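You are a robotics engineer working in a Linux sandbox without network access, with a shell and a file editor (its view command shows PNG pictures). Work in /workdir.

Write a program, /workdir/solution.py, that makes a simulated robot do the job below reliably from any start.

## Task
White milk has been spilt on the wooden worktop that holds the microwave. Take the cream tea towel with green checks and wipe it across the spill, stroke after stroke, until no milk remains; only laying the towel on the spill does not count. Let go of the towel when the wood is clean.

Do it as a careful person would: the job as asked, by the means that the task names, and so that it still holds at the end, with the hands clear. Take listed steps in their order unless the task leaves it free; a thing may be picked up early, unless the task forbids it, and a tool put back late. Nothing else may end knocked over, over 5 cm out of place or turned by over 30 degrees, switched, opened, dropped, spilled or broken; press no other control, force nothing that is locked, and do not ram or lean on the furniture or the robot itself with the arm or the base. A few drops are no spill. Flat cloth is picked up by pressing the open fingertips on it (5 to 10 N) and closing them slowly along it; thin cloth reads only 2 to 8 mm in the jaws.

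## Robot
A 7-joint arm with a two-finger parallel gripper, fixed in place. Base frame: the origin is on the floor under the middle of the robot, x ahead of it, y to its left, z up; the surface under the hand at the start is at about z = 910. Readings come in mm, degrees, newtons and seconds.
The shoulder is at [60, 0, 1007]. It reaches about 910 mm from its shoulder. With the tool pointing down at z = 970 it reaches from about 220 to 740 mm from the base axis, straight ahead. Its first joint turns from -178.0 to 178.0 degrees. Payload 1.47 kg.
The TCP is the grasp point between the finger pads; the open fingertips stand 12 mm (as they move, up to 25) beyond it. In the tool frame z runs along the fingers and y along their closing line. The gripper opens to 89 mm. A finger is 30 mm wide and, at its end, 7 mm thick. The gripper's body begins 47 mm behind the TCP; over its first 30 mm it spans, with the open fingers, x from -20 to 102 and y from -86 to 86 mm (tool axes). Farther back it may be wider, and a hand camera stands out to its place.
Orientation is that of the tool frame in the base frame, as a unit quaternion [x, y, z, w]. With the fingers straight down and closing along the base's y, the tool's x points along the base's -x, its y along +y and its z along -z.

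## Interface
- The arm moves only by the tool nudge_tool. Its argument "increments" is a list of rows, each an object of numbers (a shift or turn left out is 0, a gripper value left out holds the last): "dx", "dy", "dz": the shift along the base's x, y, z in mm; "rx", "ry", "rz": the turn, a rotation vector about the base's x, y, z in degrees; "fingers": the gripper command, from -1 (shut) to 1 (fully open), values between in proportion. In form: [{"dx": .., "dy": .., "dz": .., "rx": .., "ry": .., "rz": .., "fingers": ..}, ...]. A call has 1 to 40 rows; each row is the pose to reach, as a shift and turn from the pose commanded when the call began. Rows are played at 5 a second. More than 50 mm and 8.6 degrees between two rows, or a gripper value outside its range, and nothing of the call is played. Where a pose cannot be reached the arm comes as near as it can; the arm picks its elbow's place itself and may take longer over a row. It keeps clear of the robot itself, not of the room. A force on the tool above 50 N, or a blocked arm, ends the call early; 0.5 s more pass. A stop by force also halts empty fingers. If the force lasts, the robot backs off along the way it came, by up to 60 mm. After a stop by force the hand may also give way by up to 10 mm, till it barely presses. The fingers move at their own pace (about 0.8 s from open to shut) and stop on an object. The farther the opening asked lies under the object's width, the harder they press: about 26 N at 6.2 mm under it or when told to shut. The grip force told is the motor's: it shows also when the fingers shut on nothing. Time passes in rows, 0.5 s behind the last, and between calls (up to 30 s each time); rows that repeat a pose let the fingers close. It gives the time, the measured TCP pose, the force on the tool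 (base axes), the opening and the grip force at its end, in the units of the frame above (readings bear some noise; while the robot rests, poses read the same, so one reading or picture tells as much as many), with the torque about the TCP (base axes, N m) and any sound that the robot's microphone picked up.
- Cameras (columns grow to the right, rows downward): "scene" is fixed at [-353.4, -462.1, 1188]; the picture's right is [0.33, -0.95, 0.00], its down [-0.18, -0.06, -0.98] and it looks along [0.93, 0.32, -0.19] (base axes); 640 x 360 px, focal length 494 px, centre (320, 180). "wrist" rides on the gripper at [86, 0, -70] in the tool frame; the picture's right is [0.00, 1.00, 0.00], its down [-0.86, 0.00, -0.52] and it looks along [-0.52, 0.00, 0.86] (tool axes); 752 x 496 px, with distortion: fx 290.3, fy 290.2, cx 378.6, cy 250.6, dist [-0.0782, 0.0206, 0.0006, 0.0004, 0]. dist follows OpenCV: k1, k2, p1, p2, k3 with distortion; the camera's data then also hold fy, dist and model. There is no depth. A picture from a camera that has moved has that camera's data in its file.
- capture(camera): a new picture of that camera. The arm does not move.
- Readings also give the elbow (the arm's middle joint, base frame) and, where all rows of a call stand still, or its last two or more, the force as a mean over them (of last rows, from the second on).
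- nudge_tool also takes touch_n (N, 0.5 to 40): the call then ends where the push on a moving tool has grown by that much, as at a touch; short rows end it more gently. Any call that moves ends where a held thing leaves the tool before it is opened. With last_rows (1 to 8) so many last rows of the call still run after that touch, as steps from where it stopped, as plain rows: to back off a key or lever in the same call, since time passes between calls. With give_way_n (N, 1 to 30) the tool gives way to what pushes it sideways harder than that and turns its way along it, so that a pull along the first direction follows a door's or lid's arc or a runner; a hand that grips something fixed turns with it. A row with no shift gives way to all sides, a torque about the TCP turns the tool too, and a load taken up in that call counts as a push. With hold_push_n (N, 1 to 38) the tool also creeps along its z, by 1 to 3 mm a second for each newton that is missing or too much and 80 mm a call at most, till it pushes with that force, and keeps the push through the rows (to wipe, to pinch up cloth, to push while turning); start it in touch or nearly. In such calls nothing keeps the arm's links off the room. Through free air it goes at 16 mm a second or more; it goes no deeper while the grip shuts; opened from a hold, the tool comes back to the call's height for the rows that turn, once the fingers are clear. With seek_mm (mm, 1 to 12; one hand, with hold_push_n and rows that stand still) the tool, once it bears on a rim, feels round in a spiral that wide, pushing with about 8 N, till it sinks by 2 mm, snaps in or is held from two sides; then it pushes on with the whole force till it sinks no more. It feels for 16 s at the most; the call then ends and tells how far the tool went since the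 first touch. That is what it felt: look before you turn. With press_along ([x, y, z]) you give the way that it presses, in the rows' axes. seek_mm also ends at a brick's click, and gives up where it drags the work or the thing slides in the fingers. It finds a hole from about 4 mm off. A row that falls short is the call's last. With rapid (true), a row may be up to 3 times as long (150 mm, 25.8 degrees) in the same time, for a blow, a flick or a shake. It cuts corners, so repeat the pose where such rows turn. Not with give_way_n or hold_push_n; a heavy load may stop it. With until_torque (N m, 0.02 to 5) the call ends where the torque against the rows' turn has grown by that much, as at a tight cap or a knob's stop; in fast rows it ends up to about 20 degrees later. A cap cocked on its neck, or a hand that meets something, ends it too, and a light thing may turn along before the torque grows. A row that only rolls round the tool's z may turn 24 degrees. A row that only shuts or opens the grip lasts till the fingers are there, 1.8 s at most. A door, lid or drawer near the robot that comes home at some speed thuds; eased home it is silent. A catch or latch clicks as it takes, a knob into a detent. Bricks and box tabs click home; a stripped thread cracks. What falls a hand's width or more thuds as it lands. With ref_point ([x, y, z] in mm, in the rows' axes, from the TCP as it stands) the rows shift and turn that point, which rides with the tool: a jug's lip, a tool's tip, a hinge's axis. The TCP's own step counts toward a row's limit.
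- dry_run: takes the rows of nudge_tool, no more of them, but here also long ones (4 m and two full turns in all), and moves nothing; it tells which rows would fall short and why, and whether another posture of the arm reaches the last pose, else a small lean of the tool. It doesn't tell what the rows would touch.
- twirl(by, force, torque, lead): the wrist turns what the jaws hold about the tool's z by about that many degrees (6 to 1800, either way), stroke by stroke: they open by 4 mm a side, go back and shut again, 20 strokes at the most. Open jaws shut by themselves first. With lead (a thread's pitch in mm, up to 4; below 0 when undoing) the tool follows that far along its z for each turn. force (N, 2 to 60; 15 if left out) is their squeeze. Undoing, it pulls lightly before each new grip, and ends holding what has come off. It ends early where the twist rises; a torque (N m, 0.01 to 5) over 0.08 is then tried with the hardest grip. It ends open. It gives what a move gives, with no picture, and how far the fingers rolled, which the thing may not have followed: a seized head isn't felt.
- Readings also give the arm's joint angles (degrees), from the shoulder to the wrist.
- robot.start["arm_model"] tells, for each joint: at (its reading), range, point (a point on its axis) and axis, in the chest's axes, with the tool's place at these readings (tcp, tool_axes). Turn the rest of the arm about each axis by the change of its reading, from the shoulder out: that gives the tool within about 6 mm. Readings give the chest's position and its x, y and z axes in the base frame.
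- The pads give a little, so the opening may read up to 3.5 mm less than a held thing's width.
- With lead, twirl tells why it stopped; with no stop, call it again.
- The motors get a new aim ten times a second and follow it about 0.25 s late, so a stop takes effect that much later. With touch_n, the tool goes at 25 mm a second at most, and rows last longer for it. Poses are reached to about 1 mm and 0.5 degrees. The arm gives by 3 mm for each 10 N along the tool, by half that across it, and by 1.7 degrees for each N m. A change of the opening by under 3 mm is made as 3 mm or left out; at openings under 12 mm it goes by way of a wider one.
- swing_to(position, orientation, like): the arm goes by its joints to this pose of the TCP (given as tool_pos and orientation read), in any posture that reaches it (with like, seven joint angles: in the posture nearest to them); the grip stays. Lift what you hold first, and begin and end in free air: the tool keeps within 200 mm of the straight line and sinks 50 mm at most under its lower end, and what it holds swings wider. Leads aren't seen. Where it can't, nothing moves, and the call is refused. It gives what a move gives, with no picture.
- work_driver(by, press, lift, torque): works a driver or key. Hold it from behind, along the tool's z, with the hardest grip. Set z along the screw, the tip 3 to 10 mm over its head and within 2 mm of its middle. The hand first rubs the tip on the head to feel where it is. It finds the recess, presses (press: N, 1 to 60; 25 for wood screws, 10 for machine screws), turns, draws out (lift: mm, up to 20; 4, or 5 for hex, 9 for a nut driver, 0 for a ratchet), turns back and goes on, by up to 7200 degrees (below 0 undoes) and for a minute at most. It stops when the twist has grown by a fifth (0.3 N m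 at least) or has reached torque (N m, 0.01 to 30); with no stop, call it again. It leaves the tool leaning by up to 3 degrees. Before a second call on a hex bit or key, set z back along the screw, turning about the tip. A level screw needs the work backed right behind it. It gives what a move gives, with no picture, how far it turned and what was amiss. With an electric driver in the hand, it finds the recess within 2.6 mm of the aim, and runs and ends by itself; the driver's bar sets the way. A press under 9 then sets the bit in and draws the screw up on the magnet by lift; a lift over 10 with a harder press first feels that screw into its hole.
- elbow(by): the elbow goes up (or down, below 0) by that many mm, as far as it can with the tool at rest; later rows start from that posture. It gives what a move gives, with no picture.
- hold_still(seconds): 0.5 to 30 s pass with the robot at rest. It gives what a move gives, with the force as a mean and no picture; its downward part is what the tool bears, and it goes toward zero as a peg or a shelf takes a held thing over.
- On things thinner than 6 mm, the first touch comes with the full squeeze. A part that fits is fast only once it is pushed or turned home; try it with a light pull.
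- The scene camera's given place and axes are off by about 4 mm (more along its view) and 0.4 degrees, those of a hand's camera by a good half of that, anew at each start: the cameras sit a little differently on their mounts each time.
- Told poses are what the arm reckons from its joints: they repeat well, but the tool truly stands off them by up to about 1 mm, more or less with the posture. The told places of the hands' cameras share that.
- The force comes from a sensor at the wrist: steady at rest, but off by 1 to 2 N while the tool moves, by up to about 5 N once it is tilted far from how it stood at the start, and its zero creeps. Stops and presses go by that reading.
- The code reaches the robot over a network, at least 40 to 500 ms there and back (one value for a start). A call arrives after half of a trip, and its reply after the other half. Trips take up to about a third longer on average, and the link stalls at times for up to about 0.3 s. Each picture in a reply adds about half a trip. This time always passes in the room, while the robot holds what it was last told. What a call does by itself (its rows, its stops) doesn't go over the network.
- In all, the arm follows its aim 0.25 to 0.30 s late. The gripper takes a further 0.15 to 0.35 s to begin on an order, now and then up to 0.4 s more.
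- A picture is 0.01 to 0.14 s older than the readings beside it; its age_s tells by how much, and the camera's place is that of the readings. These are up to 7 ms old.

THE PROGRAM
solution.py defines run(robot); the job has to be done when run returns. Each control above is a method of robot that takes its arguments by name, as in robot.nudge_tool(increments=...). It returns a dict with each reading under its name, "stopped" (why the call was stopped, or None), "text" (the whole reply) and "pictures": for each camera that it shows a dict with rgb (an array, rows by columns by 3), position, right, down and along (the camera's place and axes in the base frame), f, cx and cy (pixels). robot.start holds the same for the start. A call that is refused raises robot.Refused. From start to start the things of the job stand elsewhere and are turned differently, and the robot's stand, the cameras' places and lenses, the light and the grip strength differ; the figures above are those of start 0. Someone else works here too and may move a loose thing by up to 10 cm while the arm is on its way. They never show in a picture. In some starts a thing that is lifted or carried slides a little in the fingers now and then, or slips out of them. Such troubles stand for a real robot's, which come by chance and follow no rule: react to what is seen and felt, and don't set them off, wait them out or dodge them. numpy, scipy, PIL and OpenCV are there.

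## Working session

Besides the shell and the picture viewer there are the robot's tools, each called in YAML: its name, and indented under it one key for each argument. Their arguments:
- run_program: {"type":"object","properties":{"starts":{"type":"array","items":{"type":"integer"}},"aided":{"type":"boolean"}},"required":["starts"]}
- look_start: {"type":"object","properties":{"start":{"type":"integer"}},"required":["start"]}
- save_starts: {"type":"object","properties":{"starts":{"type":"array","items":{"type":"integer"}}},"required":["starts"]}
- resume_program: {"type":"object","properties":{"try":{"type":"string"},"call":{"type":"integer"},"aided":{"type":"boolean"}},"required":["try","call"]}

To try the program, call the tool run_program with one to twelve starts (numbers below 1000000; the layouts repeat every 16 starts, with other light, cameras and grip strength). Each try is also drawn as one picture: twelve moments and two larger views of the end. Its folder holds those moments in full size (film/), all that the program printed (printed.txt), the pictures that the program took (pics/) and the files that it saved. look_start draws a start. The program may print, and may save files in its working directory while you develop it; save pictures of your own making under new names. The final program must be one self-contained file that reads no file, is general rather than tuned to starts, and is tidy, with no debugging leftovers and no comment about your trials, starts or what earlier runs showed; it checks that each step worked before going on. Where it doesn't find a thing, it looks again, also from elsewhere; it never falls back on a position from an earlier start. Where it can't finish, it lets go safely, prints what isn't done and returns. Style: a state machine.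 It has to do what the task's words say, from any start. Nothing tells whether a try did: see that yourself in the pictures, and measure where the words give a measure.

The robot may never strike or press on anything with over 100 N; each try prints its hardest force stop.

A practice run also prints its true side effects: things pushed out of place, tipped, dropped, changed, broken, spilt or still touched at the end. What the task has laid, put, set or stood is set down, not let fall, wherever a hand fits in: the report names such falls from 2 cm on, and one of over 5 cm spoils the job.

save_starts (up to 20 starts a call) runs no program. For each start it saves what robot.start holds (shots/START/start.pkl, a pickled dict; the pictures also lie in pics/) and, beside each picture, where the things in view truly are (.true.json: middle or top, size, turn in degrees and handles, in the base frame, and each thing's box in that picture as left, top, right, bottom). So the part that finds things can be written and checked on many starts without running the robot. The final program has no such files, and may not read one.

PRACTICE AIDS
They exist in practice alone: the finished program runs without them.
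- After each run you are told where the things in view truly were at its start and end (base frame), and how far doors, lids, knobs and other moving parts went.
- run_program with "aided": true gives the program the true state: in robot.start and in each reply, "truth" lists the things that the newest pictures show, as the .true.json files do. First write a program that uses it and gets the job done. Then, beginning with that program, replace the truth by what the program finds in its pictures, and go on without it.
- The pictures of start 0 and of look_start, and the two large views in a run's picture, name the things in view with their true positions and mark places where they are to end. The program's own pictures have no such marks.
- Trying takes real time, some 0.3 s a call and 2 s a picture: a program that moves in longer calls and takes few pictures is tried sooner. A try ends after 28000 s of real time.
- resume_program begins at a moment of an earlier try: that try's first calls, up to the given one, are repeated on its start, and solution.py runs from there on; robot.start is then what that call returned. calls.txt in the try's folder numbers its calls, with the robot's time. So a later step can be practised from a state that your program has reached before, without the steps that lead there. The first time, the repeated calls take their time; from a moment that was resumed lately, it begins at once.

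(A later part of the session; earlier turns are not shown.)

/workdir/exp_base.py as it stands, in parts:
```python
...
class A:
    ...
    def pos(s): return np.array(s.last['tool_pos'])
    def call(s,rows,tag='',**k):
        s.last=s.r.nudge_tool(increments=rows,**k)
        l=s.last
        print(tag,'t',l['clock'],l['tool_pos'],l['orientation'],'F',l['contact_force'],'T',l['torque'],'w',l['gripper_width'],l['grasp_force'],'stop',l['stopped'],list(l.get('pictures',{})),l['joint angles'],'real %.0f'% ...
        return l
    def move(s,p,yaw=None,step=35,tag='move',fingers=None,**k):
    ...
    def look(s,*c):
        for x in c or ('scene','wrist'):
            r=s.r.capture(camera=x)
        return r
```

run_program:
  starts: [0]
  aided: true

```text
start 0: the program ran to its end; ended at 30 s after 18 calls; force stops 0; side effects: towel is still touched; towel was laid on the spill, not wiped over it; picture: runs/002_start0/film.png
truly, at the start (base frame, mm): tea towel middle [266.0, -385.0, 913.0], its own corners [[94.0, -357.0, 911.0], [100.0, -360.0, 913.0], [100.0, -360.0, 915.0], [102.0, -352.0, 917.0]], 26% lying open; lid middle [159.0, -512.0, 1120.0], turned -115.0 degrees; water bottle middle [159.0, -512.0, 1016.0], turned -115.0 degrees; microwave cord middle [393.0, -800.0, 942.0]
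truly, at the end (base frame, mm): tea towel middle [296.0, -354.0, 1070.0], its own corners [[251.0, -399.0, 983.0], [252.0, -399.0, 996.0], [249.0, -398.0, 995.0], [242.0, -390.0, 1000.0]], 7% lying open; lid middle [159.0, -512.0, 1120.0], turned -115.0 degrees; water bottle middle [159.0, -512.0, 1016.0], turned -115.0 degrees
truly, parts that move: top counter drawer slides from 0 (shut) to 475 (open) mm: 0 at the start, 0 to 0 on the way, 0 at the end
: [0.03, -0.01, 0.01]
gripper_width: 88.8
grasp_force: 0.2
joint angles: [-51.7, -4.4, -7.4, 128.9, -0.9, 55.4, 121.4]
elbow: [73.1, -27.0, 1302.8]
joints allow a turn about the tool's z of: [50.0, -290.0]
chest position: [-0.1, 0.0, 1007.2]
chest axes: [[1.0, 0.0, 0.0], [0.0, 1.0, 0.0], [0.0, 0.0, 1.0]]
stopped in row 11: the force on the tool changed by as much as was asked; the commanded pose now lies on the row's line, as far along as the tool got
pinch t 22.2 [281.3, -372.6, 938.4] [-0.001, 1.0, -0.003, -0.001] F [-0.1, 0.5, 7.0] T [-0.01, -0.01, 0.02] w 6.4 10.4 stop None [] [-51.5, -5.2, -7.5, 127.7, -1.1, 57.3, 121.5] real 261
clock: 22.2
tool_pos: [281.3, -372.6, 938.4]
orientation: [-0.001, 1.0, -0.003, -0.001]
contact_force: [-0.1, 0.5, 7.0]
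mean force: [-0.1, 0.5, 7.77]
torque: [-0.01, -0.01, 0.02]
gripper_width: 6.4
grasp_force: 10.4
joint angles: [-51.5, -5.2, -7.5, 127.7, -1.1, 57.3, 121.5]
elbow: [69.8, -24.1, 1304.1]
joints allow a turn about the tool's z of: [50.0, -300.0]
chest position: [-0.2, 0.1, 1007.2]
chest axes: [[1.0, 0.0, 0.0001], [0.0, 1.0, -0.0001], [-0.0001, 0.0001, 1.0]]
move t 24.4 [280.4, -371.4, 994.5] [-0.002, 1.0, -0.002, -0.002] F [0.2, -0.3, -0.3] T [0.06, 0.01, 0.01] w 6.0 9.1 stop None [] [-51.2, -8.3, -7.6, 121.3, -1.4, 66.8, 121.7] real 311
move t 27.4 [301.0, -351.1, 1133.8] [-0.002, 1.0, -0.001, -0.002] F [0.1, 0.0, -0.6] T [-0.01, 0.01, 0.01] w 6.0 9.4 stop None [] [-48.9, -8.8, -5.8, 99.0, -1.1, 89.8, 125.1] real 366
[{'name': 'tea towel', 'centre': [296.0, -354.0, 1070.0], 'corners': [[408.0, -307.0, 1048.0], [211.0, -317.0, 1045.0], [262.0, -414.0, 1033.0], [372.0, -398.0, 1040.0]], 'top_z': 1145.0, 'own_corners': [[251.0, -398.0, 983.0], [252.0, -399.0, 996.0], [249.0, -398.0, 995.0], [242.0, -390.0, 1000.0]], 'lies_open': 0.07}, {'name': 'lid', 'centre': [159.0, -512.0, 1120.0], 'size': [32.0, 32.0, 13.0], 'yaw': -115.0, 'tilt': 0, 'foot_top_z': [1113.0, 1126.0]}, {'name': 'water bottle', 'centre': [159.0, -512.0, 1016.0], 'size': [64.0, 64.0, 213.0], 'yaw': -115.0, 'tilt': 0, 'foot_top_z': [910.0, 1123.0]}]
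clock: 29.7
tool_pos: [300.3, -351.5, 1134.7]
orientation: [-0.002, 1.0, -0.001, -0.002]
contact_force: [0.0, 0.1, -0.5]
mean force: [0.03, 0.07, -0.58]
torque: [-0.02, -0.01, 0.01]
gripper_width: 6.0
grasp_force: 9.6
joint angles: [-49.0, -8.8, -5.8, 98.9, -1.1, 89.9, 125.1]
elbow: [60.2, -7.9, 1305.0]
chest position: [-0.1, 0.0, 1007.2]
chest axes: [[1.0, 0.0, 0.0], [0.0, 1.0, 0.0], [0.0, 0.0, 1.0]]
```

```bash
cd /workdir; ls runs/002_start0 runs/002_start0/*/; cat runs/002_start0/calls.txt | cut -c1-200; grep -E "^(move|touch|pinch)" runs/002_start0/printed.txt
```

```text
runs/002_start0:
calls.txt
film
film.png
pics
printed.txt
solution.py

runs/002_start0/film/:
00_0s.png
01_5s.png
02_5s.png
03_10s.png
04_11s.png
05_22s.png
06_22s.png
07_22s.png
08_25s.png
09_28s.png
10_28s.png
11_30s.png

runs/002_start0/pics/:
000_scene.json
000_scene.png
000_wrist.json
000_wrist.png
003_wrist.json
003_wrist.png
009_scene.json
009_scene.png
010_wrist.json
010_wrist.png
013_scene.json
013_scene.png
014_wrist.json
014_wrist.png
016_scene.json
016_scene.png
017_wrist.json
017_wrist.png
019_scene.json
019_scene.png
020_wrist.json
020_wrist.png
1 1.9 s nudge_tool
2 3.4 s nudge_tool
3 3.6 s capture
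4 5.3 s nudge_tool
5 7.4 s nudge_tool
6 10.4 s nudge_tool
7 10.6 s capture
8 10.9 s capture
9 22.2 s nudge_tool
10 22.4 s capture
11 22.7 s capture
12 24.4 s nudge_tool
13 24.6 s capture
14 24.9 s capture
15 27.4 s nudge_tool
16 27.6 s capture
17 27.9 s capture
18 29.7 s hold_still
move t 1.9 [304.4, -404.6, 1271.8] [0.001, 1.0, 0.0, 0.001] F [-0.1, 0.1, -0.5] T [-0.01, -0.02, 0.01] w 88.8 0.1 stop None [] [-57.8, 22.9, -2.4, 31.6, 1.2, 125.4, 120.8] real 1
move t 3.4 [330.6, -299.6, 1300.0] [0.001, 1.0, -0.001, 0.001] F [0.1, 0.0, -0.5] T [0.0, 0.0, 0.02] w 88.8 0.0 stop None [] [-48.1, 6.5, 0.2, 49.9, 0.0, 123.6, 132.1] real 2
move t 5.3 [278.7, -372.0, 1200.7] [0.0, 1.0, 0.003, 0.0] F [-0.2, -0.2, 0.3] T [0.05, -0.02, 0.0] w 88.8 0.1 stop None [] [-53.3, -3.0, -6.0, 81.3, -0.2, 101.9, 120.6] real 4
move t 7.4 [280.8, -370.0, 959.5] [0.0, 1.0, -0.001, -0.001] F [-0.1, -0.2, -0.1] T [0.05, -0.02, 0.02] w 88.8 0.1 stop None [] [-51.8, -6.8, -7.0, 125.7, -1.2, 61.1, 121.7] real 5
touch t 10.4 [280.9, -371.9, 926.1] [0.0, 1.0, -0.001, -0.001] F [0.0, 0.0, 1.7] T [0.03, -0.01, 0.01] w 88.8 0.2 stop stopped in row 11: the force on the tool changed by as much as was asked; the commanded pose now lies on the row's line, as far along as the tool got [] [-51.7, -4.4, -7.4, 128.9, -0.9, 55.4, 121.4] real 20
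pinch t 22.2 [281.3, -372.6, 938.4] [-0.001, 1.0, -0.003, -0.001] F [-0.1, 0.5, 7.0] T [-0.01, -0.01, 0.02] w 6.4 10.4 stop None [] [-51.5, -5.2, -7.5, 127.7, -1.1, 57.3, 121.5] real 261
move t 24.4 [280.4, -371.4, 994.5] [-0.002, 1.0, -0.002, -0.002] F [0.2, -0.3, -0.3] T [0.06, 0.01, 0.01] w 6.0 9.1 stop None [] [-51.2, -8.3, -7.6, 121.3, -1.4, 66.8, 121.7] real 311
move t 27.4 [301.0, -351.1, 1133.8] [-0.002, 1.0, -0.001, -0.002] F [0.1, 0.0, -0.6] T [-0.01, 0.01, 0.01] w 6.0 9.4 stop None [] [-48.9, -8.8, -5.8, 99.0, -1.1, 89.8, 125.1] real 366
```

View /workdir/runs/002_start0/film.png

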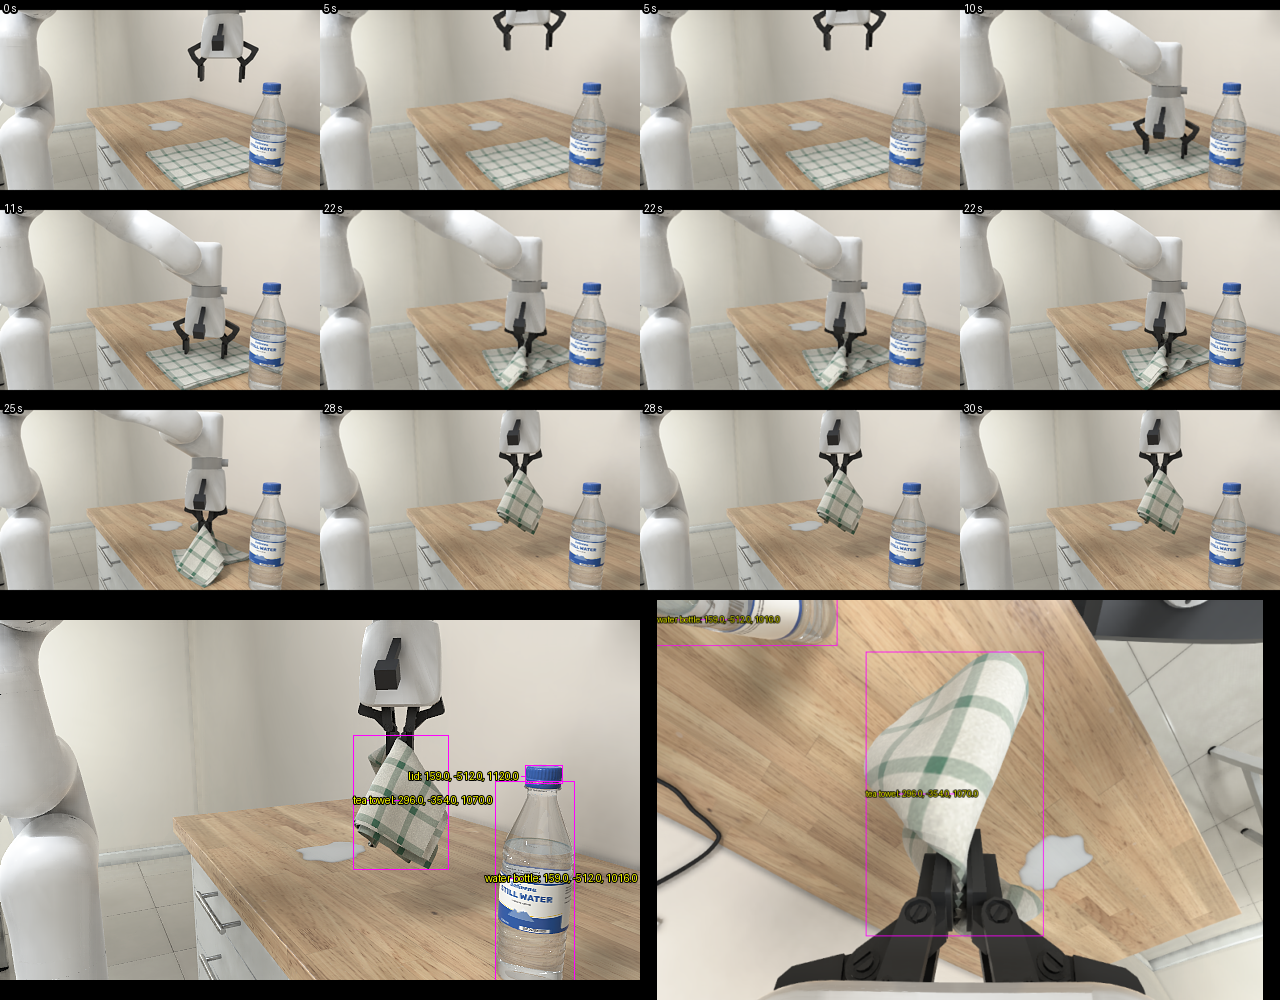

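```bash
cd /workdir; cat exp_base.py > solution.py; cat >> solution.py <<'E'
def run(robot):
    a=A(robot)
    s=np.array([513,-188.]); u=np.array([1,1])/2**.5; v=np.array([1,-1])/2**.5
    z=a.pos[2]
    a.move([*(s-130*u),z+12],step=30,tag='carry'); a.look()
    a.move([*(s-130*u),z],step=6,tag='down')
    a.move([*(s+200*u),a.pos[2]],step=25,tag='stroke',hold_push_n=6); r=a.look()
    print(r.get('truth'))
    a.move([*(s-260*u),a.pos[2]],step=25,tag='stroke',hold_push_n=6); r=a.look()
    print(r.get('truth'))
E
cat > sheet.py <<'E'
import cv2,sys,glob,numpy as np
out=sys.argv[1];cols=int(sys.argv[2]);w=int(sys.argv[3]);fs=sys.argv[4:]
ims=[]
h=int(w*0.62)
for f in fs:
    a=cv2.resize(cv2.imread(f),(w,h),interpolation=cv2.INTER_AREA);cv2.putText(a,'/'.join(f.split('/')[-3::2]),(5,15),0,.5,(0,0,255),1);ims.append(a)
while len(ims)%cols: ims.append(np.zeros_like(ims[0]))
cv2.imwrite(out,np.vstack([np.hstack(ims[i:i+cols]) for i in range(0,len(ims),cols)]))
E
```

```text
(no output)
```

resume_program:
  try: "002_start0"
  call: 9
  aided: true

```text
start 0: the program ran to its end; ended at 35 s after 10 calls; force stops 0; side effects: towel is still touched; picture: runs/003_start0/film.png
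truly, at the start (base frame, mm): tea towel middle [266.0, -385.0, 913.0], its own corners [[94.0, -357.0, 911.0], [100.0, -360.0, 913.0], [100.0, -360.0, 915.0], [102.0, -352.0, 917.0]], 26% lying open; lid middle [159.0, -512.0, 1120.0], turned -115.0 degrees; water bottle middle [159.0, -512.0, 1016.0], turned -115.0 degrees; microwave cord middle [393.0, -800.0, 942.0]
truly, at the end (base frame, mm): tea towel middle [338.0, -363.0, 921.0], its own corners [[215.0, -340.0, 911.0], [213.0, -329.0, 911.0], [187.0, -322.0, 911.0], [193.0, -314.0, 912.0]], 17% lying open; water bottle middle [159.0, -512.0, 1016.0], turned -115.0 degrees; lid middle [159.0, -512.0, 1120.0], turned -115.0 degrees; top counter drawer middle [603.0, -139.0, 778.0], slid to 0.0 (shut 0.0, open 475.0)
truly, parts that move: top counter drawer slides from 0 (shut) to 475 (open) mm: 0 at the start, 0 to 0 on the way, 0 at the end; second counter drawer slides from 0 (shut) to 475 (open) mm: 0 at the start, 0 to 0 on the way, 0 at the end
carry t 24.1 [420.4, -278.6, 945.9] [-0.001, 1.0, -0.001, -0.003] F [-0.1, 0.0, 0.1] T [0.0, 0.01, 0.0] w 6.0 9.7 stop None [] [-40.8, -1.2, 3.2, 121.9, -0.3, 59.5, 142.4] real 41
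down t 25.9 [420.7, -280.1, 939.8] [-0.001, 1.0, -0.001, -0.002] F [-0.5, 0.6, 3.1] T [-0.01, 0.0, 0.01] w 6.0 9.2 stop None [] [-40.9, -0.7, 3.1, 122.3, -0.2, 58.4, 142.2] real 74
stroke t 29.4 [653.8, -48.6, 939.2] [0.0, 1.0, -0.002, -0.003] F [-1.8, -2.4, 5.0] T [-0.04, 0.1, 0.03] w 6.4 9.8 stop None [] [-7.4, 26.0, 3.6, 86.9, -2.0, 67.5, 176.6] real 157
[{'name': 'tea towel', 'centre': [633.0, -77.0, 922.0], 'corners': [[728.0, -53.0, 915.0], [584.0, 36.0, 919.0], [509.0, -141.0, 911.0], [674.0, -185.0, 911.0]], 'top_z': 953.0, 'own_corners': [[509.0, -141.0, 911.0], [525.0, -139.0, 913.0], [518.0, -137.0, 913.0], [517.0, -127.0, 916.0]], 'lies_open': 0.14}, {'name': 'top counter drawer', 'centre': [603.0, -139.0, 778.0], 'handles': [[430.0, 34.0, 796.0]], 'moves': 'slides', 'axis': [-0.71, 0.71, 0.0], 'now': 0.0, 'shut_open': [0.0, 475.0]}, {'name': 'second counter drawer', 'centre': [603.0, -139.0, 634.0], 'handles': [[430.0, 34.0, 652.0]], 'moves': 'slides', 'axis': [-0.71, 0.71, 0.0], 'now': 0.0, 'shut_open': [0.0, 475.0]}]
stroke t 34.6 [331.7, -368.5, 938.9] [-0.003, 1.0, 0.0, 0.001] F [2.3, 2.7, 5.5] T [0.05, -0.07, 0.02] w 6.4 9.4 stop None [] [-29.4, -0.6, -24.2, 122.4, -0.2, 58.0, 126.2] real 277
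[{'name': 'tea towel', 'centre': [338.0, -363.0, 921.0], 'corners': [[478.0, -344.0, 918.0], [290.0, -270.0, 923.0], [187.0, -322.0, 911.0], [403.0, -482.0, 913.0]], 'top_z': 952.0, 'own_corners': [[215.0, -340.0, 911.0], [213.0, -329.0, 911.0], [187.0, -322.0, 911.0], [193.0, -314.0, 912.0]], 'lies_open': 0.17}, {'name': 'water bottle', 'centre': [159.0, -512.0, 1016.0], 'size': [64.0, 64.0, 213.0], 'yaw': -115.0, 'tilt': 0, 'foot_top_z': [910.0, 1123.0]}, {'name': 'lid', 'centre': [159.0, -512.0, 1120.0], 'size': [32.0, 32.0, 13.0], 'yaw': -115.0, 'tilt': 0, 'foot_top_z': [1113.0, 1126.0]}, {'name': 'top counter drawer', 'centre': [603.0, -139.0, 778.0], 'handles': [[430.0, 34.0, 796.0]], 'moves': 'slides', 'axis': [-0.71, 0.71, 0.0], 'now': 0.0, 'shut_open': [0.0, 475.0]}]
```

```bash
cd /workdir; ls runs/003_start0/pics; python3 sheet.py v/s.png 2 760 $(ls runs/003_start0/pics/*.png | tail -6)
```

```text
015_scene.json
015_scene.png
016_wrist.json
016_wrist.png
020_scene.json
020_scene.png
021_wrist.json
021_wrist.png
023_scene.json
023_scene.png
024_wrist.json
024_wrist.png
```

View /workdir/v/s.png

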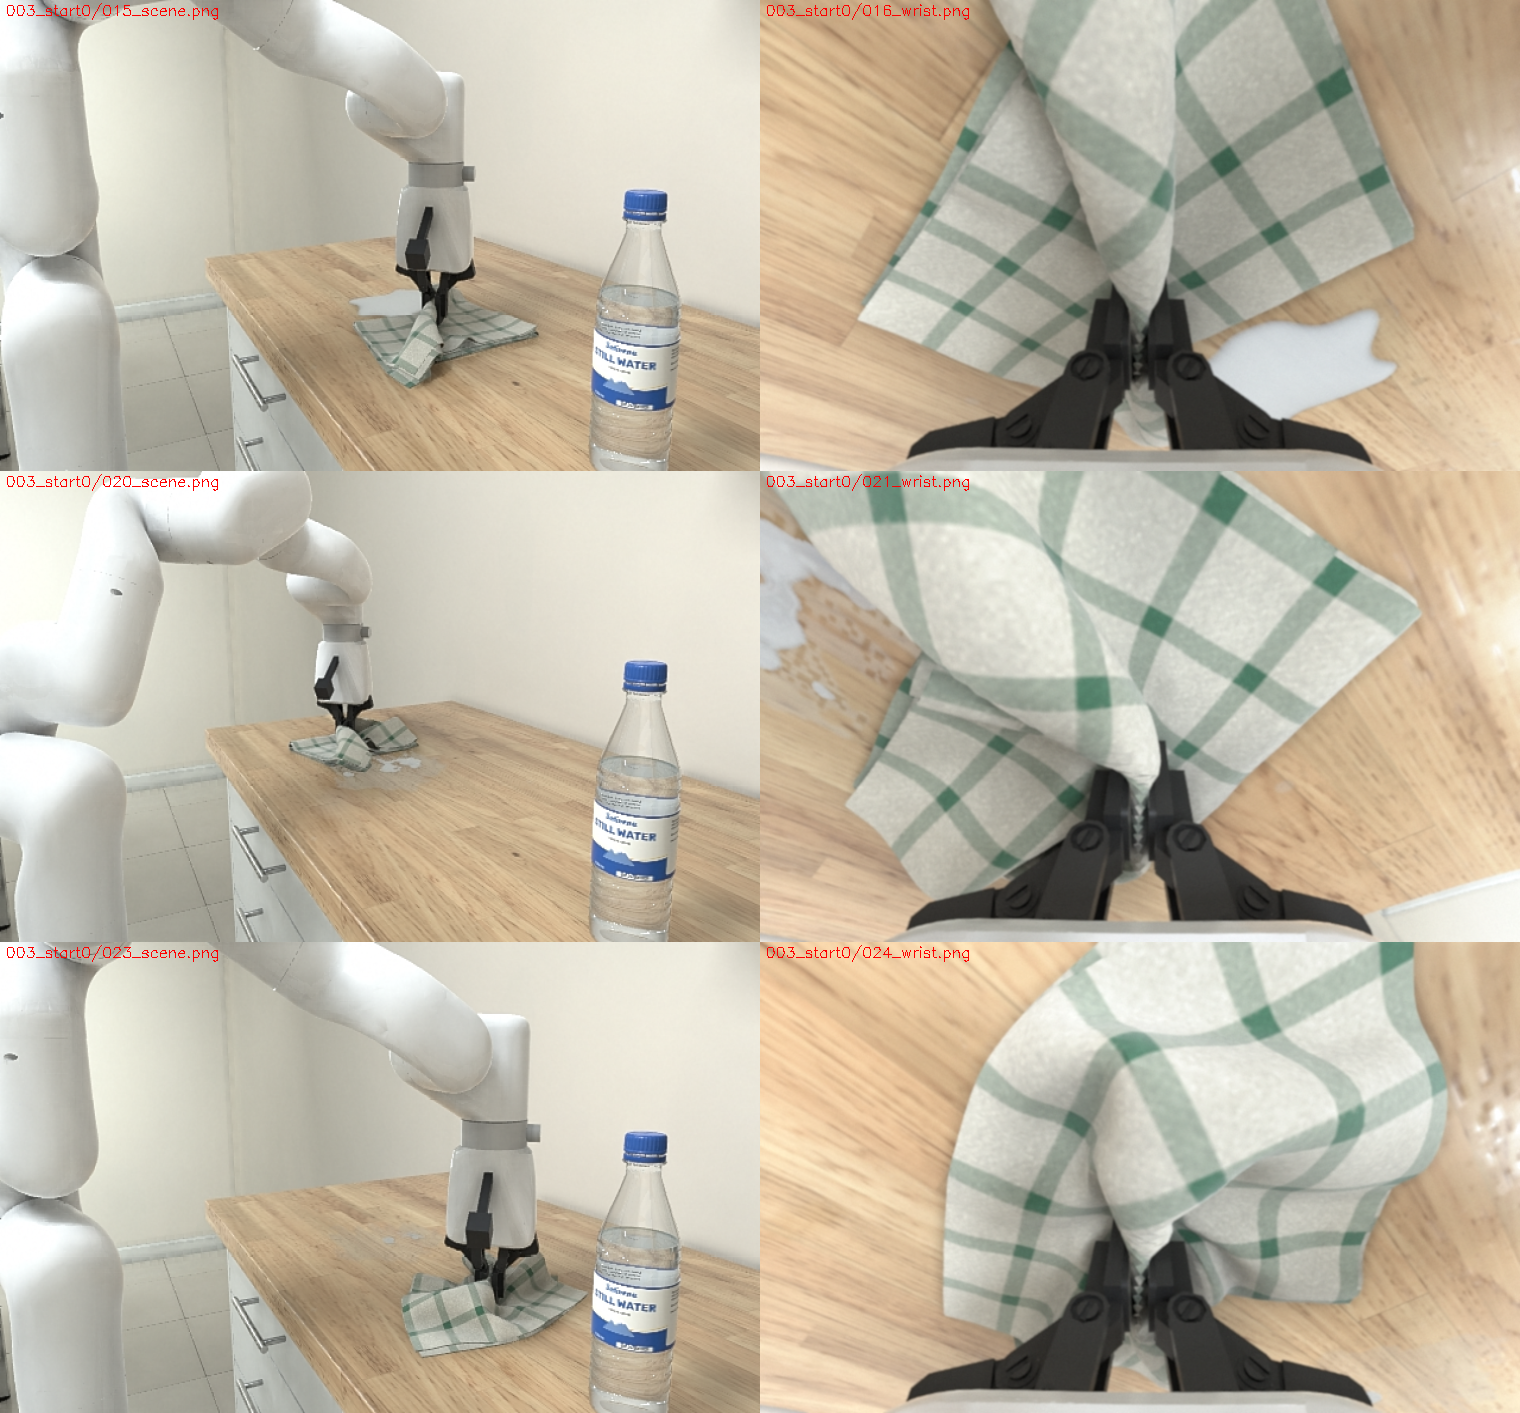

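```bash
cd /workdir; cat exp_base.py > solution.py; cat >> solution.py <<'E'
def path(a,pts,step,tag,**k):
    p0=a.pos[:2]; cur=p0; rows=[]
    for p in pts:
        n=int(np.ceil(np.linalg.norm(p-cur)/step))
        for i in range(1,n+1):
            q=cur+(p-cur)*i/n-p0; rows.append(dict(dx=float(q[0]),dy=float(q[1])))
        cur=p
    return a.call(rows,tag,**k)
def run(robot):
    a=A(robot)
    N={305:2,385:4,398:6,422:10}[round(a.pos[0])]
    c=np.array([t for t in robot.start['truth'] if t['name']=='tea towel'][0]['centre'][:2])
    s=c+[247,197]; u=np.array([1,1])/2**.5; v=np.array([1,-1])/2**.5
    a.move([*a.pos[:2],1250],0)
    a.move([*((c+s)/2),1250],135); a.look('wrist')
    def views():
        a.move([*(s-30*v),1130],135); a.look()
        a.move([*(s-40*v),1030],135); a.look('wrist')
        a.move([*(s-40*v),1150],135)
    views()
    a.move([*c,1200],135); a.look('wrist')
    a.move([*c,945],135)
    a.move([*c,910],step=4,touch_n=4,tag='touch')
    a.call([{}]*2+[{'fingers':float(f)} for f in np.linspace(1,-1,7)[1:]]+[{}]*1,'pinch',hold_push_n=7)
    a.look()
    z=a.pos[2]
    a.move([*(s-130*u),z+8],step=40,tag='carry')
    a.move([*(s-130*u),z],step=8,tag='down')
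    for i in range(N//2):
        path(a,[s+150*u,s-150*u],40,'stroke',hold_push_n=6); a.look()
    a.move([*(c+20*u),z+8],step=40,tag='back'); a.look()
    a.call([{'fingers':1}],'open')
    a.move([*(c+20*u),1180],135,step=45); a.look()
    views()
E
```

```text
(no output)
```

run_program:
  starts: [0,7,8,14]
  aided: true

```text
start 0: the program ran to its end; ended at 46 s after 34 calls; force stops 0; side effects: none; picture: runs/004_start0/film.png
truly, at the start (base frame, mm): tea towel middle [266.0, -385.0, 913.0], its own corners [[94.0, -357.0, 911.0], [100.0, -360.0, 913.0], [100.0, -360.0, 915.0], [102.0, -352.0, 917.0]], 26% lying open; lid middle [159.0, -512.0, 1120.0], turned -115.0 degrees; water bottle middle [159.0, -512.0, 1016.0], turned -115.0 degrees; microwave cord middle [393.0, -800.0, 942.0]
truly, at the end (base frame, mm): tea towel middle [288.0, -361.0, 922.0], its own corners [[187.0, -277.0, 911.0], [190.0, -283.0, 912.0], [160.0, -295.0, 911.0], [165.0, -292.0, 913.0]], 17% lying open; top counter drawer middle [603.0, -139.0, 778.0], slid to 0.0 (shut 0.0, open 475.0)
truly, parts that move: top counter drawer slides from 0 (shut) to 475 (open) mm: 0 at the start, 0 to 0 on the way, 0 at the end; second counter drawer slides from 0 (shut) to 475 (open) mm: 0 at the start, 0 to 0 on the way, 0 at the end
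 1200.8] [0.924, -0.382, 0.003, 0.002] F [0.0, -0.1, -0.4] T [0.02, 0.01, 0.0] w 88.8 0.1 stop None [] [-53.1, -2.8, -8.6, 81.2, -0.3, 101.2, -16.8] real 13
move t 17.9 [266.9, -385.0, 945.3] [0.924, -0.383, 0.0, 0.0] F [-0.3, 0.2, 0.4] T [-0.02, -0.05, 0.01] w 88.8 0.1 stop None [] [-51.2, -4.8, -10.3, 125.9, -1.0, 58.8, -16.0] real 16
touch t 20.1 [267.0, -385.5, 926.1] [0.924, -0.383, 0.0, 0.0] F [-0.2, 0.0, 1.7] T [0.03, -0.03, 0.02] w 88.8 0.3 stop stopped in row 7: the force on the tool changed by as much as was asked; the commanded pose now lies on the row's line, as far along as the tool got [] [-51.1, -3.4, -10.6, 127.8, -0.7, 55.6, -16.2] real 38
pinch t 25.0 [267.1, -386.1, 938.9] [0.925, -0.379, 0.002, 0.001] F [-0.4, 0.0, 6.5] T [-0.01, 0.01, 0.0] w 9.2 25.7 stop None [] [-50.9, -4.3, -10.7, 126.5, -0.8, 57.5, -16.5] real 207
carry t 27.4 [420.3, -278.3, 942.6] [0.924, -0.384, -0.002, 0.002] F [-0.3, 0.0, 0.1] T [0.0, -0.03, 0.0] w 8.7 25.9 stop None [] [-38.8, -1.1, 1.2, 122.4, -0.3, 58.8, 7.7] real 311
down t 28.3 [421.0, -280.5, 939.7] [0.924, -0.384, -0.001, 0.002] F [-0.3, 0.7, 2.7] T [0.0, 0.01, -0.02] w 8.7 25.9 stop None [] [-38.8, -0.6, 1.1, 122.3, -0.3, 58.4, 7.5] real 338
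stroke t 32.3 [410.3, -292.7, 938.9] [0.925, -0.381, 0.003, 0.001] F [2.8, 2.1, 6.0] T [0.03, -0.12, -0.01] w 8.7 25.7 stop None [] [-38.0, -1.0, -1.9, 123.0, -0.1, 57.6, 5.0] real 479
back t 34.5 [276.9, -371.6, 943.1] [0.924, -0.383, -0.001, 0.001] F [0.9, 0.6, 0.0] T [0.02, -0.03, -0.01] w 8.7 26.1 stop None [] [-46.4, -6.1, -12.9, 127.6, -1.9, 58.3, -13.3] real 552
open t 36.9 [276.8, -371.8, 943.2] [0.925, -0.379, -0.001, 0.001] F [0.1, 0.2, 0.0] T [0.0, 0.0, 0.01] w 88.3 0.0 stop None [] [-46.4, -6.0, -12.9, 127.6, -1.8, 58.3, -13.6] real 605
move t 38.8 [280.3, -371.3, 1179.8] [0.924, -0.384, -0.002, -0.001] F [0.0, 0.1, -0.2] T [0.0, -0.01, 0.01] w 88.3 0.0 stop None [] [-44.7, -5.0, -13.5, 87.0, -1.2, 98.0, -13.2] real 619
move t 42.0 [492.3, -166.8, 1130.3] [0.923, -0.385, 0.002, 0.001] F [0.0, -0.2, 0.0] T [0.03, -0.03, 0.02] w 88.3 0.0 stop None [] [-27.8, -1.8, 6.5, 92.2, 0.1, 89.4, 24.1] real 622
move t 44.0 [484.3, -159.3, 1029.6] [0.925, -0.381, -0.001, 0.0] F [0.0, 0.0, -0.2] T [0.01, -0.01, 0.02] w 88.3 0.1 stop None [] [-27.0, -4.9, 6.2, 112.0, 0.5, 72.9, 23.7] real 625
move t 45.8 [484.5, -160.2, 1150.2] [0.923, -0.384, 0.002, 0.001] F [0.0, 0.0, -0.4] T [0.0, 0.0, 0.01] w 88.3 0.0 stop None [] [-26.5, -2.8, 5.6, 89.9, 0.2, 92.7, 24.4] real 627

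start 7: the program ran to its end; ended at 64 s after 37 calls; force stops 0; side effects: none; picture: runs/004_start7/film.png
truly, at the start (base frame, mm): tea towel middle [301.0, -350.0, 913.0], its own corners [[130.0, -322.0, 911.0], [136.0, -325.0, 913.0], [135.0, -324.0, 915.0], [137.0, -317.0, 917.0]], 26% lying open; top counter drawer middle [638.0, -103.0, 778.0], slid to 0.0 (shut 0.0, open 475.0)
truly, at the end (base frame, mm): tea towel middle [326.0, -329.0, 921.0], its own corners [[208.0, -250.0, 911.0], [212.0, -254.0, 913.0], [185.0, -271.0, 911.0], [201.0, -307.0, 912.0]], 19% lying open; top counter drawer middle [638.0, -103.0, 778.0], slid to 0.0 (shut 0.0, open 475.0)
truly, parts that move: top counter drawer slides from 0 (shut) to 475 (open) mm: 0 at the start, 0 to 0 on the way, 0 at the end
-350.4, 945.3] [0.924, -0.382, -0.002, 0.001] F [-0.6, 0.0, 0.0] T [0.01, -0.08, 0.0] w 88.8 0.1 stop None [] [-78.2, -7.3, 22.2, 128.1, 2.9, 58.9, -12.7] real 20
touch t 25.4 [301.9, -351.1, 926.4] [0.924, -0.382, -0.002, 0.001] F [-0.5, -0.1, 1.9] T [0.07, -0.03, 0.0] w 88.8 0.2 stop stopped in row 7: the force on the tool changed by as much as was asked; the commanded pose now lies on the row's line, as far along as the tool got [] [-77.7, -5.8, 21.9, 129.9, 2.4, 55.6, -12.3] real 39
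pinch t 31.9 [301.7, -351.1, 939.0] [0.925, -0.381, 0.0, 0.003] F [-1.3, -0.6, 7.4] T [-0.01, 0.06, 0.0] w 7.5 27.0 stop None [] [-77.2, -6.9, 21.3, 128.9, 2.6, 57.4, -12.7] real 230
carry t 35.0 [455.2, -244.0, 943.7] [0.924, -0.384, -0.001, 0.002] F [-0.6, 0.1, 0.3] T [0.0, -0.05, -0.01] w 7.2 26.0 stop None [] [-64.2, 0.5, 32.7, 120.4, -0.6, 59.2, 13.9] real 337
down t 36.3 [457.0, -244.9, 940.2] [0.924, -0.384, 0.0, 0.002] F [-0.6, 0.7, 2.9] T [-0.01, 0.04, -0.01] w 7.2 26.1 stop None [] [-64.1, 1.2, 32.7, 120.3, -1.1, 58.7, 14.3] real 375
stroke t 40.3 [444.3, -258.2, 939.4] [0.924, -0.382, 0.003, 0.002] F [2.8, 1.9, 6.6] T [0.04, -0.03, -0.01] w 7.2 26.3 stop None [] [-60.7, 0.2, 26.9, 121.6, -0.3, 57.9, 11.3] real 508
stroke t 45.7 [441.9, -258.9, 939.4] [0.924, -0.383, 0.003, 0.002] F [2.6, 1.7, 6.5] T [0.09, 0.0, -0.01] w 7.2 26.1 stop None [] [-56.6, -0.1, 22.5, 121.9, -0.1, 57.9, 10.9] real 655
back t 48.7 [311.8, -336.5, 943.2] [0.924, -0.383, 0.0, 0.002] F [0.5, 0.2, 0.7] T [0.01, -0.05, -0.01] w 7.2 26.2 stop None [] [-63.8, -8.0, 10.4, 129.7, 1.5, 58.1, -9.3] real 716
open t 52.1 [312.0, -336.5, 943.2] [0.924, -0.383, 0.0, 0.002] F [-0.1, 0.0, 0.5] T [-0.01, 0.0, 0.0] w 88.8 0.1 stop None [] [-63.8, -8.0, 10.4, 129.6, 1.4, 58.1, -9.2] real 770
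move t 54.4 [315.6, -335.9, 1179.8] [0.924, -0.383, 0.0, 0.002] F [0.0, -0.2, 0.1] T [0.03, 0.01, 0.0] w 88.8 0.1 stop None [] [-61.2, -7.1, 7.6, 89.4, 0.8, 97.5, -8.4] real 788
move t 58.4 [526.5, -132.1, 1130.5] [0.924, -0.383, -0.002, -0.001] F [0.0, -0.2, 0.0] T [0.02, -0.01, -0.01] w 88.8 0.0 stop None [] [-41.9, 3.3, 27.3, 86.5, -1.4, 90.7, 30.4] real 792
move t 61.2 [519.5, -124.6, 1030.4] [0.924, -0.383, 0.001, -0.002] F [-0.6, 0.0, 0.4] T [0.0, -0.09, 0.0] w 88.8 0.1 stop None [] [-41.3, -0.7, 25.9, 107.3, 0.5, 73.3, 29.5] real 795
move t 63.8 [519.7, -124.4, 1150.3] [0.924, -0.383, 0.001, 0.0] F [-0.1, -0.4, 0.5] T [0.06, -0.02, 0.01] w 88.8 0.0 stop None [] [-39.6, 2.3, 25.2, 84.3, -0.9, 93.5, 30.6] real 797

start 8: the program ran to its end; ended at 62 s after 40 calls; force stops 0; side effects: none; picture: runs/004_start8/film.png
truly, at the start (base frame, mm): tea towel middle [337.0, -456.0, 913.0], its own corners [[165.0, -428.0, 911.0], [171.0, -431.0, 913.0], [170.0, -430.0, 915.0], [173.0, -423.0, 917.0]], 26% lying open; lid middle [188.0, -542.0, 1120.0], turned -115.0 degrees; water bottle middle [188.0, -542.0, 1016.0], turned -115.0 degrees
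truly, at the end (base frame, mm): tea towel middle [363.0, -431.0, 921.0], its own corners [[254.0, -347.0, 911.0], [258.0, -352.0, 913.0], [220.0, -378.0, 911.0], [211.0, -393.0, 911.0]], 18% lying open; top counter drawer middle [673.0, -209.0, 778.0], slid to 0.0 (shut 0.0, open 475.0)
truly, parts that move: top counter drawer slides from 0 (shut) to 475 (open) mm: 0 at the start, 0 to 0 on the way, 0 at the end; second counter drawer slides from 0 (shut) to 475 (open) mm: 0 at the start, 0 to 0 on the way, 0 at the end
6.1, 925.7] [0.924, -0.382, 0.0, 0.0] F [0.1, 0.1, 1.6] T [-0.01, 0.01, 0.0] w 88.7 0.1 stop stopped in row 7: the force on the tool changed by as much as was asked; the commanded pose now lies on the row's line, as far along as the tool got [] [-34.0, 15.9, -27.2, 105.8, 8.3, 60.2, -19.6] real 37
pinch t 25.9 [337.7, -457.7, 938.4] [0.925, -0.38, 0.004, 0.004] F [0.5, -0.7, 7.1] T [-0.03, 0.03, 0.0] w 7.1 17.1 stop None [] [-33.8, 14.9, -27.4, 105.1, 7.6, 61.2, -19.3] real 187
carry t 29.0 [492.2, -349.1, 941.8] [0.924, -0.382, -0.002, 0.001] F [-0.1, 0.2, -0.1] T [0.0, -0.02, 0.01] w 7.1 16.8 stop None [] [-21.1, 18.6, -20.4, 98.5, 6.9, 64.3, 1.4] real 311
down t 30.0 [491.4, -350.4, 939.2] [0.924, -0.382, -0.001, 0.0] F [0.5, 0.9, 1.9] T [-0.01, 0.05, 0.0] w 7.1 17.4 stop None [] [-21.4, 18.8, -20.4, 98.7, 7.1, 63.8, 1.0] real 345
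stroke t 34.1 [481.0, -364.2, 938.6] [0.925, -0.381, 0.003, -0.002] F [2.7, 2.0, 5.8] T [0.04, -0.03, 0.01] w 7.1 17.2 stop None [] [-23.3, 18.7, -20.3, 99.1, 7.4, 63.3, -1.1] real 491
stroke t 39.3 [477.6, -365.6, 938.5] [0.925, -0.381, 0.003, -0.002] F [2.9, 2.0, 5.9] T [0.05, -0.05, 0.0] w 7.1 17.5 stop None [] [-23.8, 18.3, -20.0, 99.5, 7.2, 63.1, -1.3] real 644
stroke t 44.5 [477.6, -365.5, 938.5] [0.925, -0.381, 0.003, -0.001] F [2.7, 2.0, 5.8] T [0.04, -0.05, 0.0] w 7.1 17.4 stop None [] [-24.1, 18.3, -19.6, 99.5, 7.0, 63.1, -1.1] real 763
back t 47.4 [348.3, -442.3, 942.7] [0.924, -0.382, -0.001, 0.0] F [0.7, 0.5, 0.0] T [-0.01, 0.01, 0.0] w 7.1 17.0 stop None [] [-33.6, 13.5, -25.5, 105.7, 6.5, 62.4, -16.6] real 817
open t 50.6 [348.4, -442.2, 942.8] [0.924, -0.382, -0.001, 0.0] F [0.0, 0.1, -0.3] T [-0.04, 0.02, 0.01] w 88.4 0.1 stop None [] [-33.6, 13.5, -25.5, 105.7, 6.5, 62.4, -16.5] real 859
move t 52.9 [351.3, -441.6, 1180.4] [0.924, -0.383, 0.0, 0.001] F [-0.2, 0.3, 0.1] T [-0.05, -0.01, 0.01] w 88.4 0.0 stop None [] [-38.1, 18.8, -26.7, 58.8, 8.6, 103.9, -16.4] real 871
move t 56.6 [562.7, -238.3, 1129.9] [0.924, -0.383, 0.001, 0.002] F [0.1, 0.1, 0.2] T [-0.02, 0.02, 0.0] w 88.4 0.0 stop None [] [-14.1, 19.9, -15.7, 64.9, 5.1, 95.7, 16.7] real 874
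move t 59.2 [555.4, -230.0, 1030.0] [0.924, -0.382, 0.001, -0.002] F [0.2, 0.4, 0.0] T [-0.08, 0.04, -0.01] w 88.4 0.1 stop None [] [-11.8, 13.8, -15.2, 89.9, 3.8, 76.8, 17.4] real 878
move t 61.5 [555.8, -231.0, 1149.7] [0.924, -0.383, -0.002, 0.001] F [0.0, 0.2, 0.2] T [-0.02, 0.01, 0.0] w 88.4 0.1 stop None [] [-14.0, 19.6, -15.6, 61.9, 5.1, 99.3, 17.1] real 880

start 14: the program ran to its end; ended at 76 s after 46 calls; force stops 0; side effects: none; picture: runs/004_start14/film.png
truly, at the start (base frame, mm): tea towel middle [266.0, -385.0, 913.0], its own corners [[94.0, -357.0, 911.0], [100.0, -360.0, 913.0], [100.0, -360.0, 915.0], [102.0, -352.0, 917.0]], 26% lying open; lid middle [135.0, -488.0, 1120.0], turned -115.0 degrees
truly, at the end (base frame, mm): tea towel middle [289.0, -359.0, 921.0], its own corners [[153.0, -314.0, 911.0], [158.0, -317.0, 912.0], [144.0, -315.0, 911.0], [142.0, -313.0, 912.0]], 18% lying open
0.0, 8.2] T [-0.04, 0.02, 0.01] w 8.0 27.5 stop None [] [-54.1, -4.3, -7.5, 126.7, -1.0, 57.3, -16.1] real 233
carry t 31.5 [419.8, -278.5, 941.5] [0.924, -0.383, -0.002, 0.001] F [-0.2, 0.0, 0.5] T [-0.03, 0.0, 0.01] w 8.0 27.6 stop None [] [-41.9, -1.0, 4.2, 122.4, -0.1, 58.9, 7.4] real 366
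down t 32.7 [421.7, -280.4, 939.7] [0.924, -0.382, -0.002, 0.001] F [0.0, 0.8, 2.0] T [-0.04, 0.02, 0.01] w 8.0 27.7 stop None [] [-41.9, -0.5, 4.2, 122.1, -0.2, 58.6, 7.3] real 399
stroke t 36.6 [409.7, -292.6, 939.1] [0.925, -0.38, 0.002, 0.001] F [2.2, 2.1, 5.6] T [0.02, -0.08, 0.02] w 8.0 27.0 stop None [] [-40.8, -1.0, 0.9, 122.9, 0.0, 57.9, 4.7] real 546
stroke t 42.0 [406.2, -294.2, 939.1] [0.924, -0.382, 0.004, 0.002] F [2.7, 2.2, 6.0] T [0.0, -0.03, 0.01] w 8.0 27.1 stop None [] [-38.9, -1.4, -1.4, 123.5, -0.1, 57.4, 4.6] real 694
stroke t 47.3 [407.7, -294.2, 938.8] [0.924, -0.382, 0.004, 0.002] F [2.1, 2.9, 6.9] T [0.0, -0.03, 0.01] w 8.0 26.7 stop None [] [-37.0, -1.2, -3.2, 123.3, -0.1, 57.5, 4.7] real 805
stroke t 52.7 [406.9, -294.0, 938.8] [0.924, -0.382, 0.004, 0.002] F [2.4, 2.6, 6.2] T [-0.03, -0.03, 0.02] w 8.0 27.1 stop None [] [-35.4, -1.4, -4.9, 123.5, -0.2, 57.5, 4.7] real 917
stroke t 58.0 [406.9, -293.7, 938.8] [0.924, -0.382, 0.004, 0.002] F [2.4, 2.4, 6.0] T [-0.01, -0.02, 0.01] w 8.0 26.7 stop None [] [-33.8, -1.4, -6.4, 123.5, -0.3, 57.5, 4.8] real 1022
back t 60.9 [276.8, -372.1, 942.9] [0.924, -0.383, 0.0, 0.001] F [0.6, 1.0, 0.3] T [-0.07, -0.03, 0.01] w 8.0 26.9 stop None [] [-42.2, -6.2, -17.0, 127.6, -2.3, 58.2, -12.9] real 1072
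open t 64.6 [277.1, -372.0, 943.4] [0.924, -0.383, 0.0, 0.002] F [-0.2, 0.2, 0.1] T [-0.04, 0.0, 0.01] w 88.8 0.1 stop None [] [-42.2, -6.2, -17.0, 127.6, -2.3, 58.2, -12.7] real 1128
move t 66.8 [280.2, -370.9, 1179.0] [0.924, -0.383, -0.001, 0.0] F [0.0, 0.2, -0.5] T [-0.03, 0.02, 0.0] w 88.8 0.0 stop None [] [-40.7, -5.3, -17.2, 87.4, -1.6, 97.8, -12.9] real 1141
move t 70.7 [491.9, -167.0, 1131.1] [0.924, -0.383, -0.001, 0.0] F [0.1, 0.1, -0.1] T [-0.02, 0.01, 0.01] w 88.8 0.1 stop None [] [-24.2, -1.5, 3.0, 91.6, 0.1, 90.0, 23.9] real 1145
move t 73.5 [484.9, -159.6, 1030.0] [0.924, -0.383, 0.001, -0.001] F [0.0, 0.2, 0.1] T [-0.03, 0.01, 0.02] w 88.8 0.0 stop None [] [-23.6, -5.0, 2.8, 112.1, 0.3, 72.7, 24.2] real 1148
move t 75.8 [484.2, -159.8, 1149.5] [0.924, -0.383, 0.001, -0.001] F [-0.3, 0.1, -0.2] T [-0.02, -0.04, 0.01] w 88.8 0.1 stop None [] [-23.1, -2.8, 2.4, 90.1, 0.2, 92.6, 24.3] real 1151
```

```bash
cd /workdir; ls runs/004_start0/pics/*.png; F=""; for s in 0 7 8 14; do w=($(ls runs/004_start$s/pics/*wrist.png)); F="$F ${w[3]} ${w[-1]}"; done; python3 sheet.py v/s.png 2 752 $F
```

```text
runs/004_start0/pics/000_scene.png
runs/004_start0/pics/000_wrist.png
runs/004_start0/pics/004_wrist.png
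runs/004_start0/pics/006_scene.png
runs/004_start0/pics/007_wrist.png
runs/004_start0/pics/009_wrist.png
runs/004_start0/pics/013_wrist.png
runs/004_start0/pics/018_scene.png
runs/004_start0/pics/019_wrist.png
runs/004_start0/pics/024_scene.png
runs/004_start0/pics/025_wrist.png
runs/004_start0/pics/027_scene.png
runs/004_start0/pics/028_wrist.png
runs/004_start0/pics/031_scene.png
runs/004_start0/pics/032_wrist.png
runs/004_start0/pics/034_scene.png
runs/004_start0/pics/035_wrist.png
runs/004_start0/pics/037_wrist.png
```

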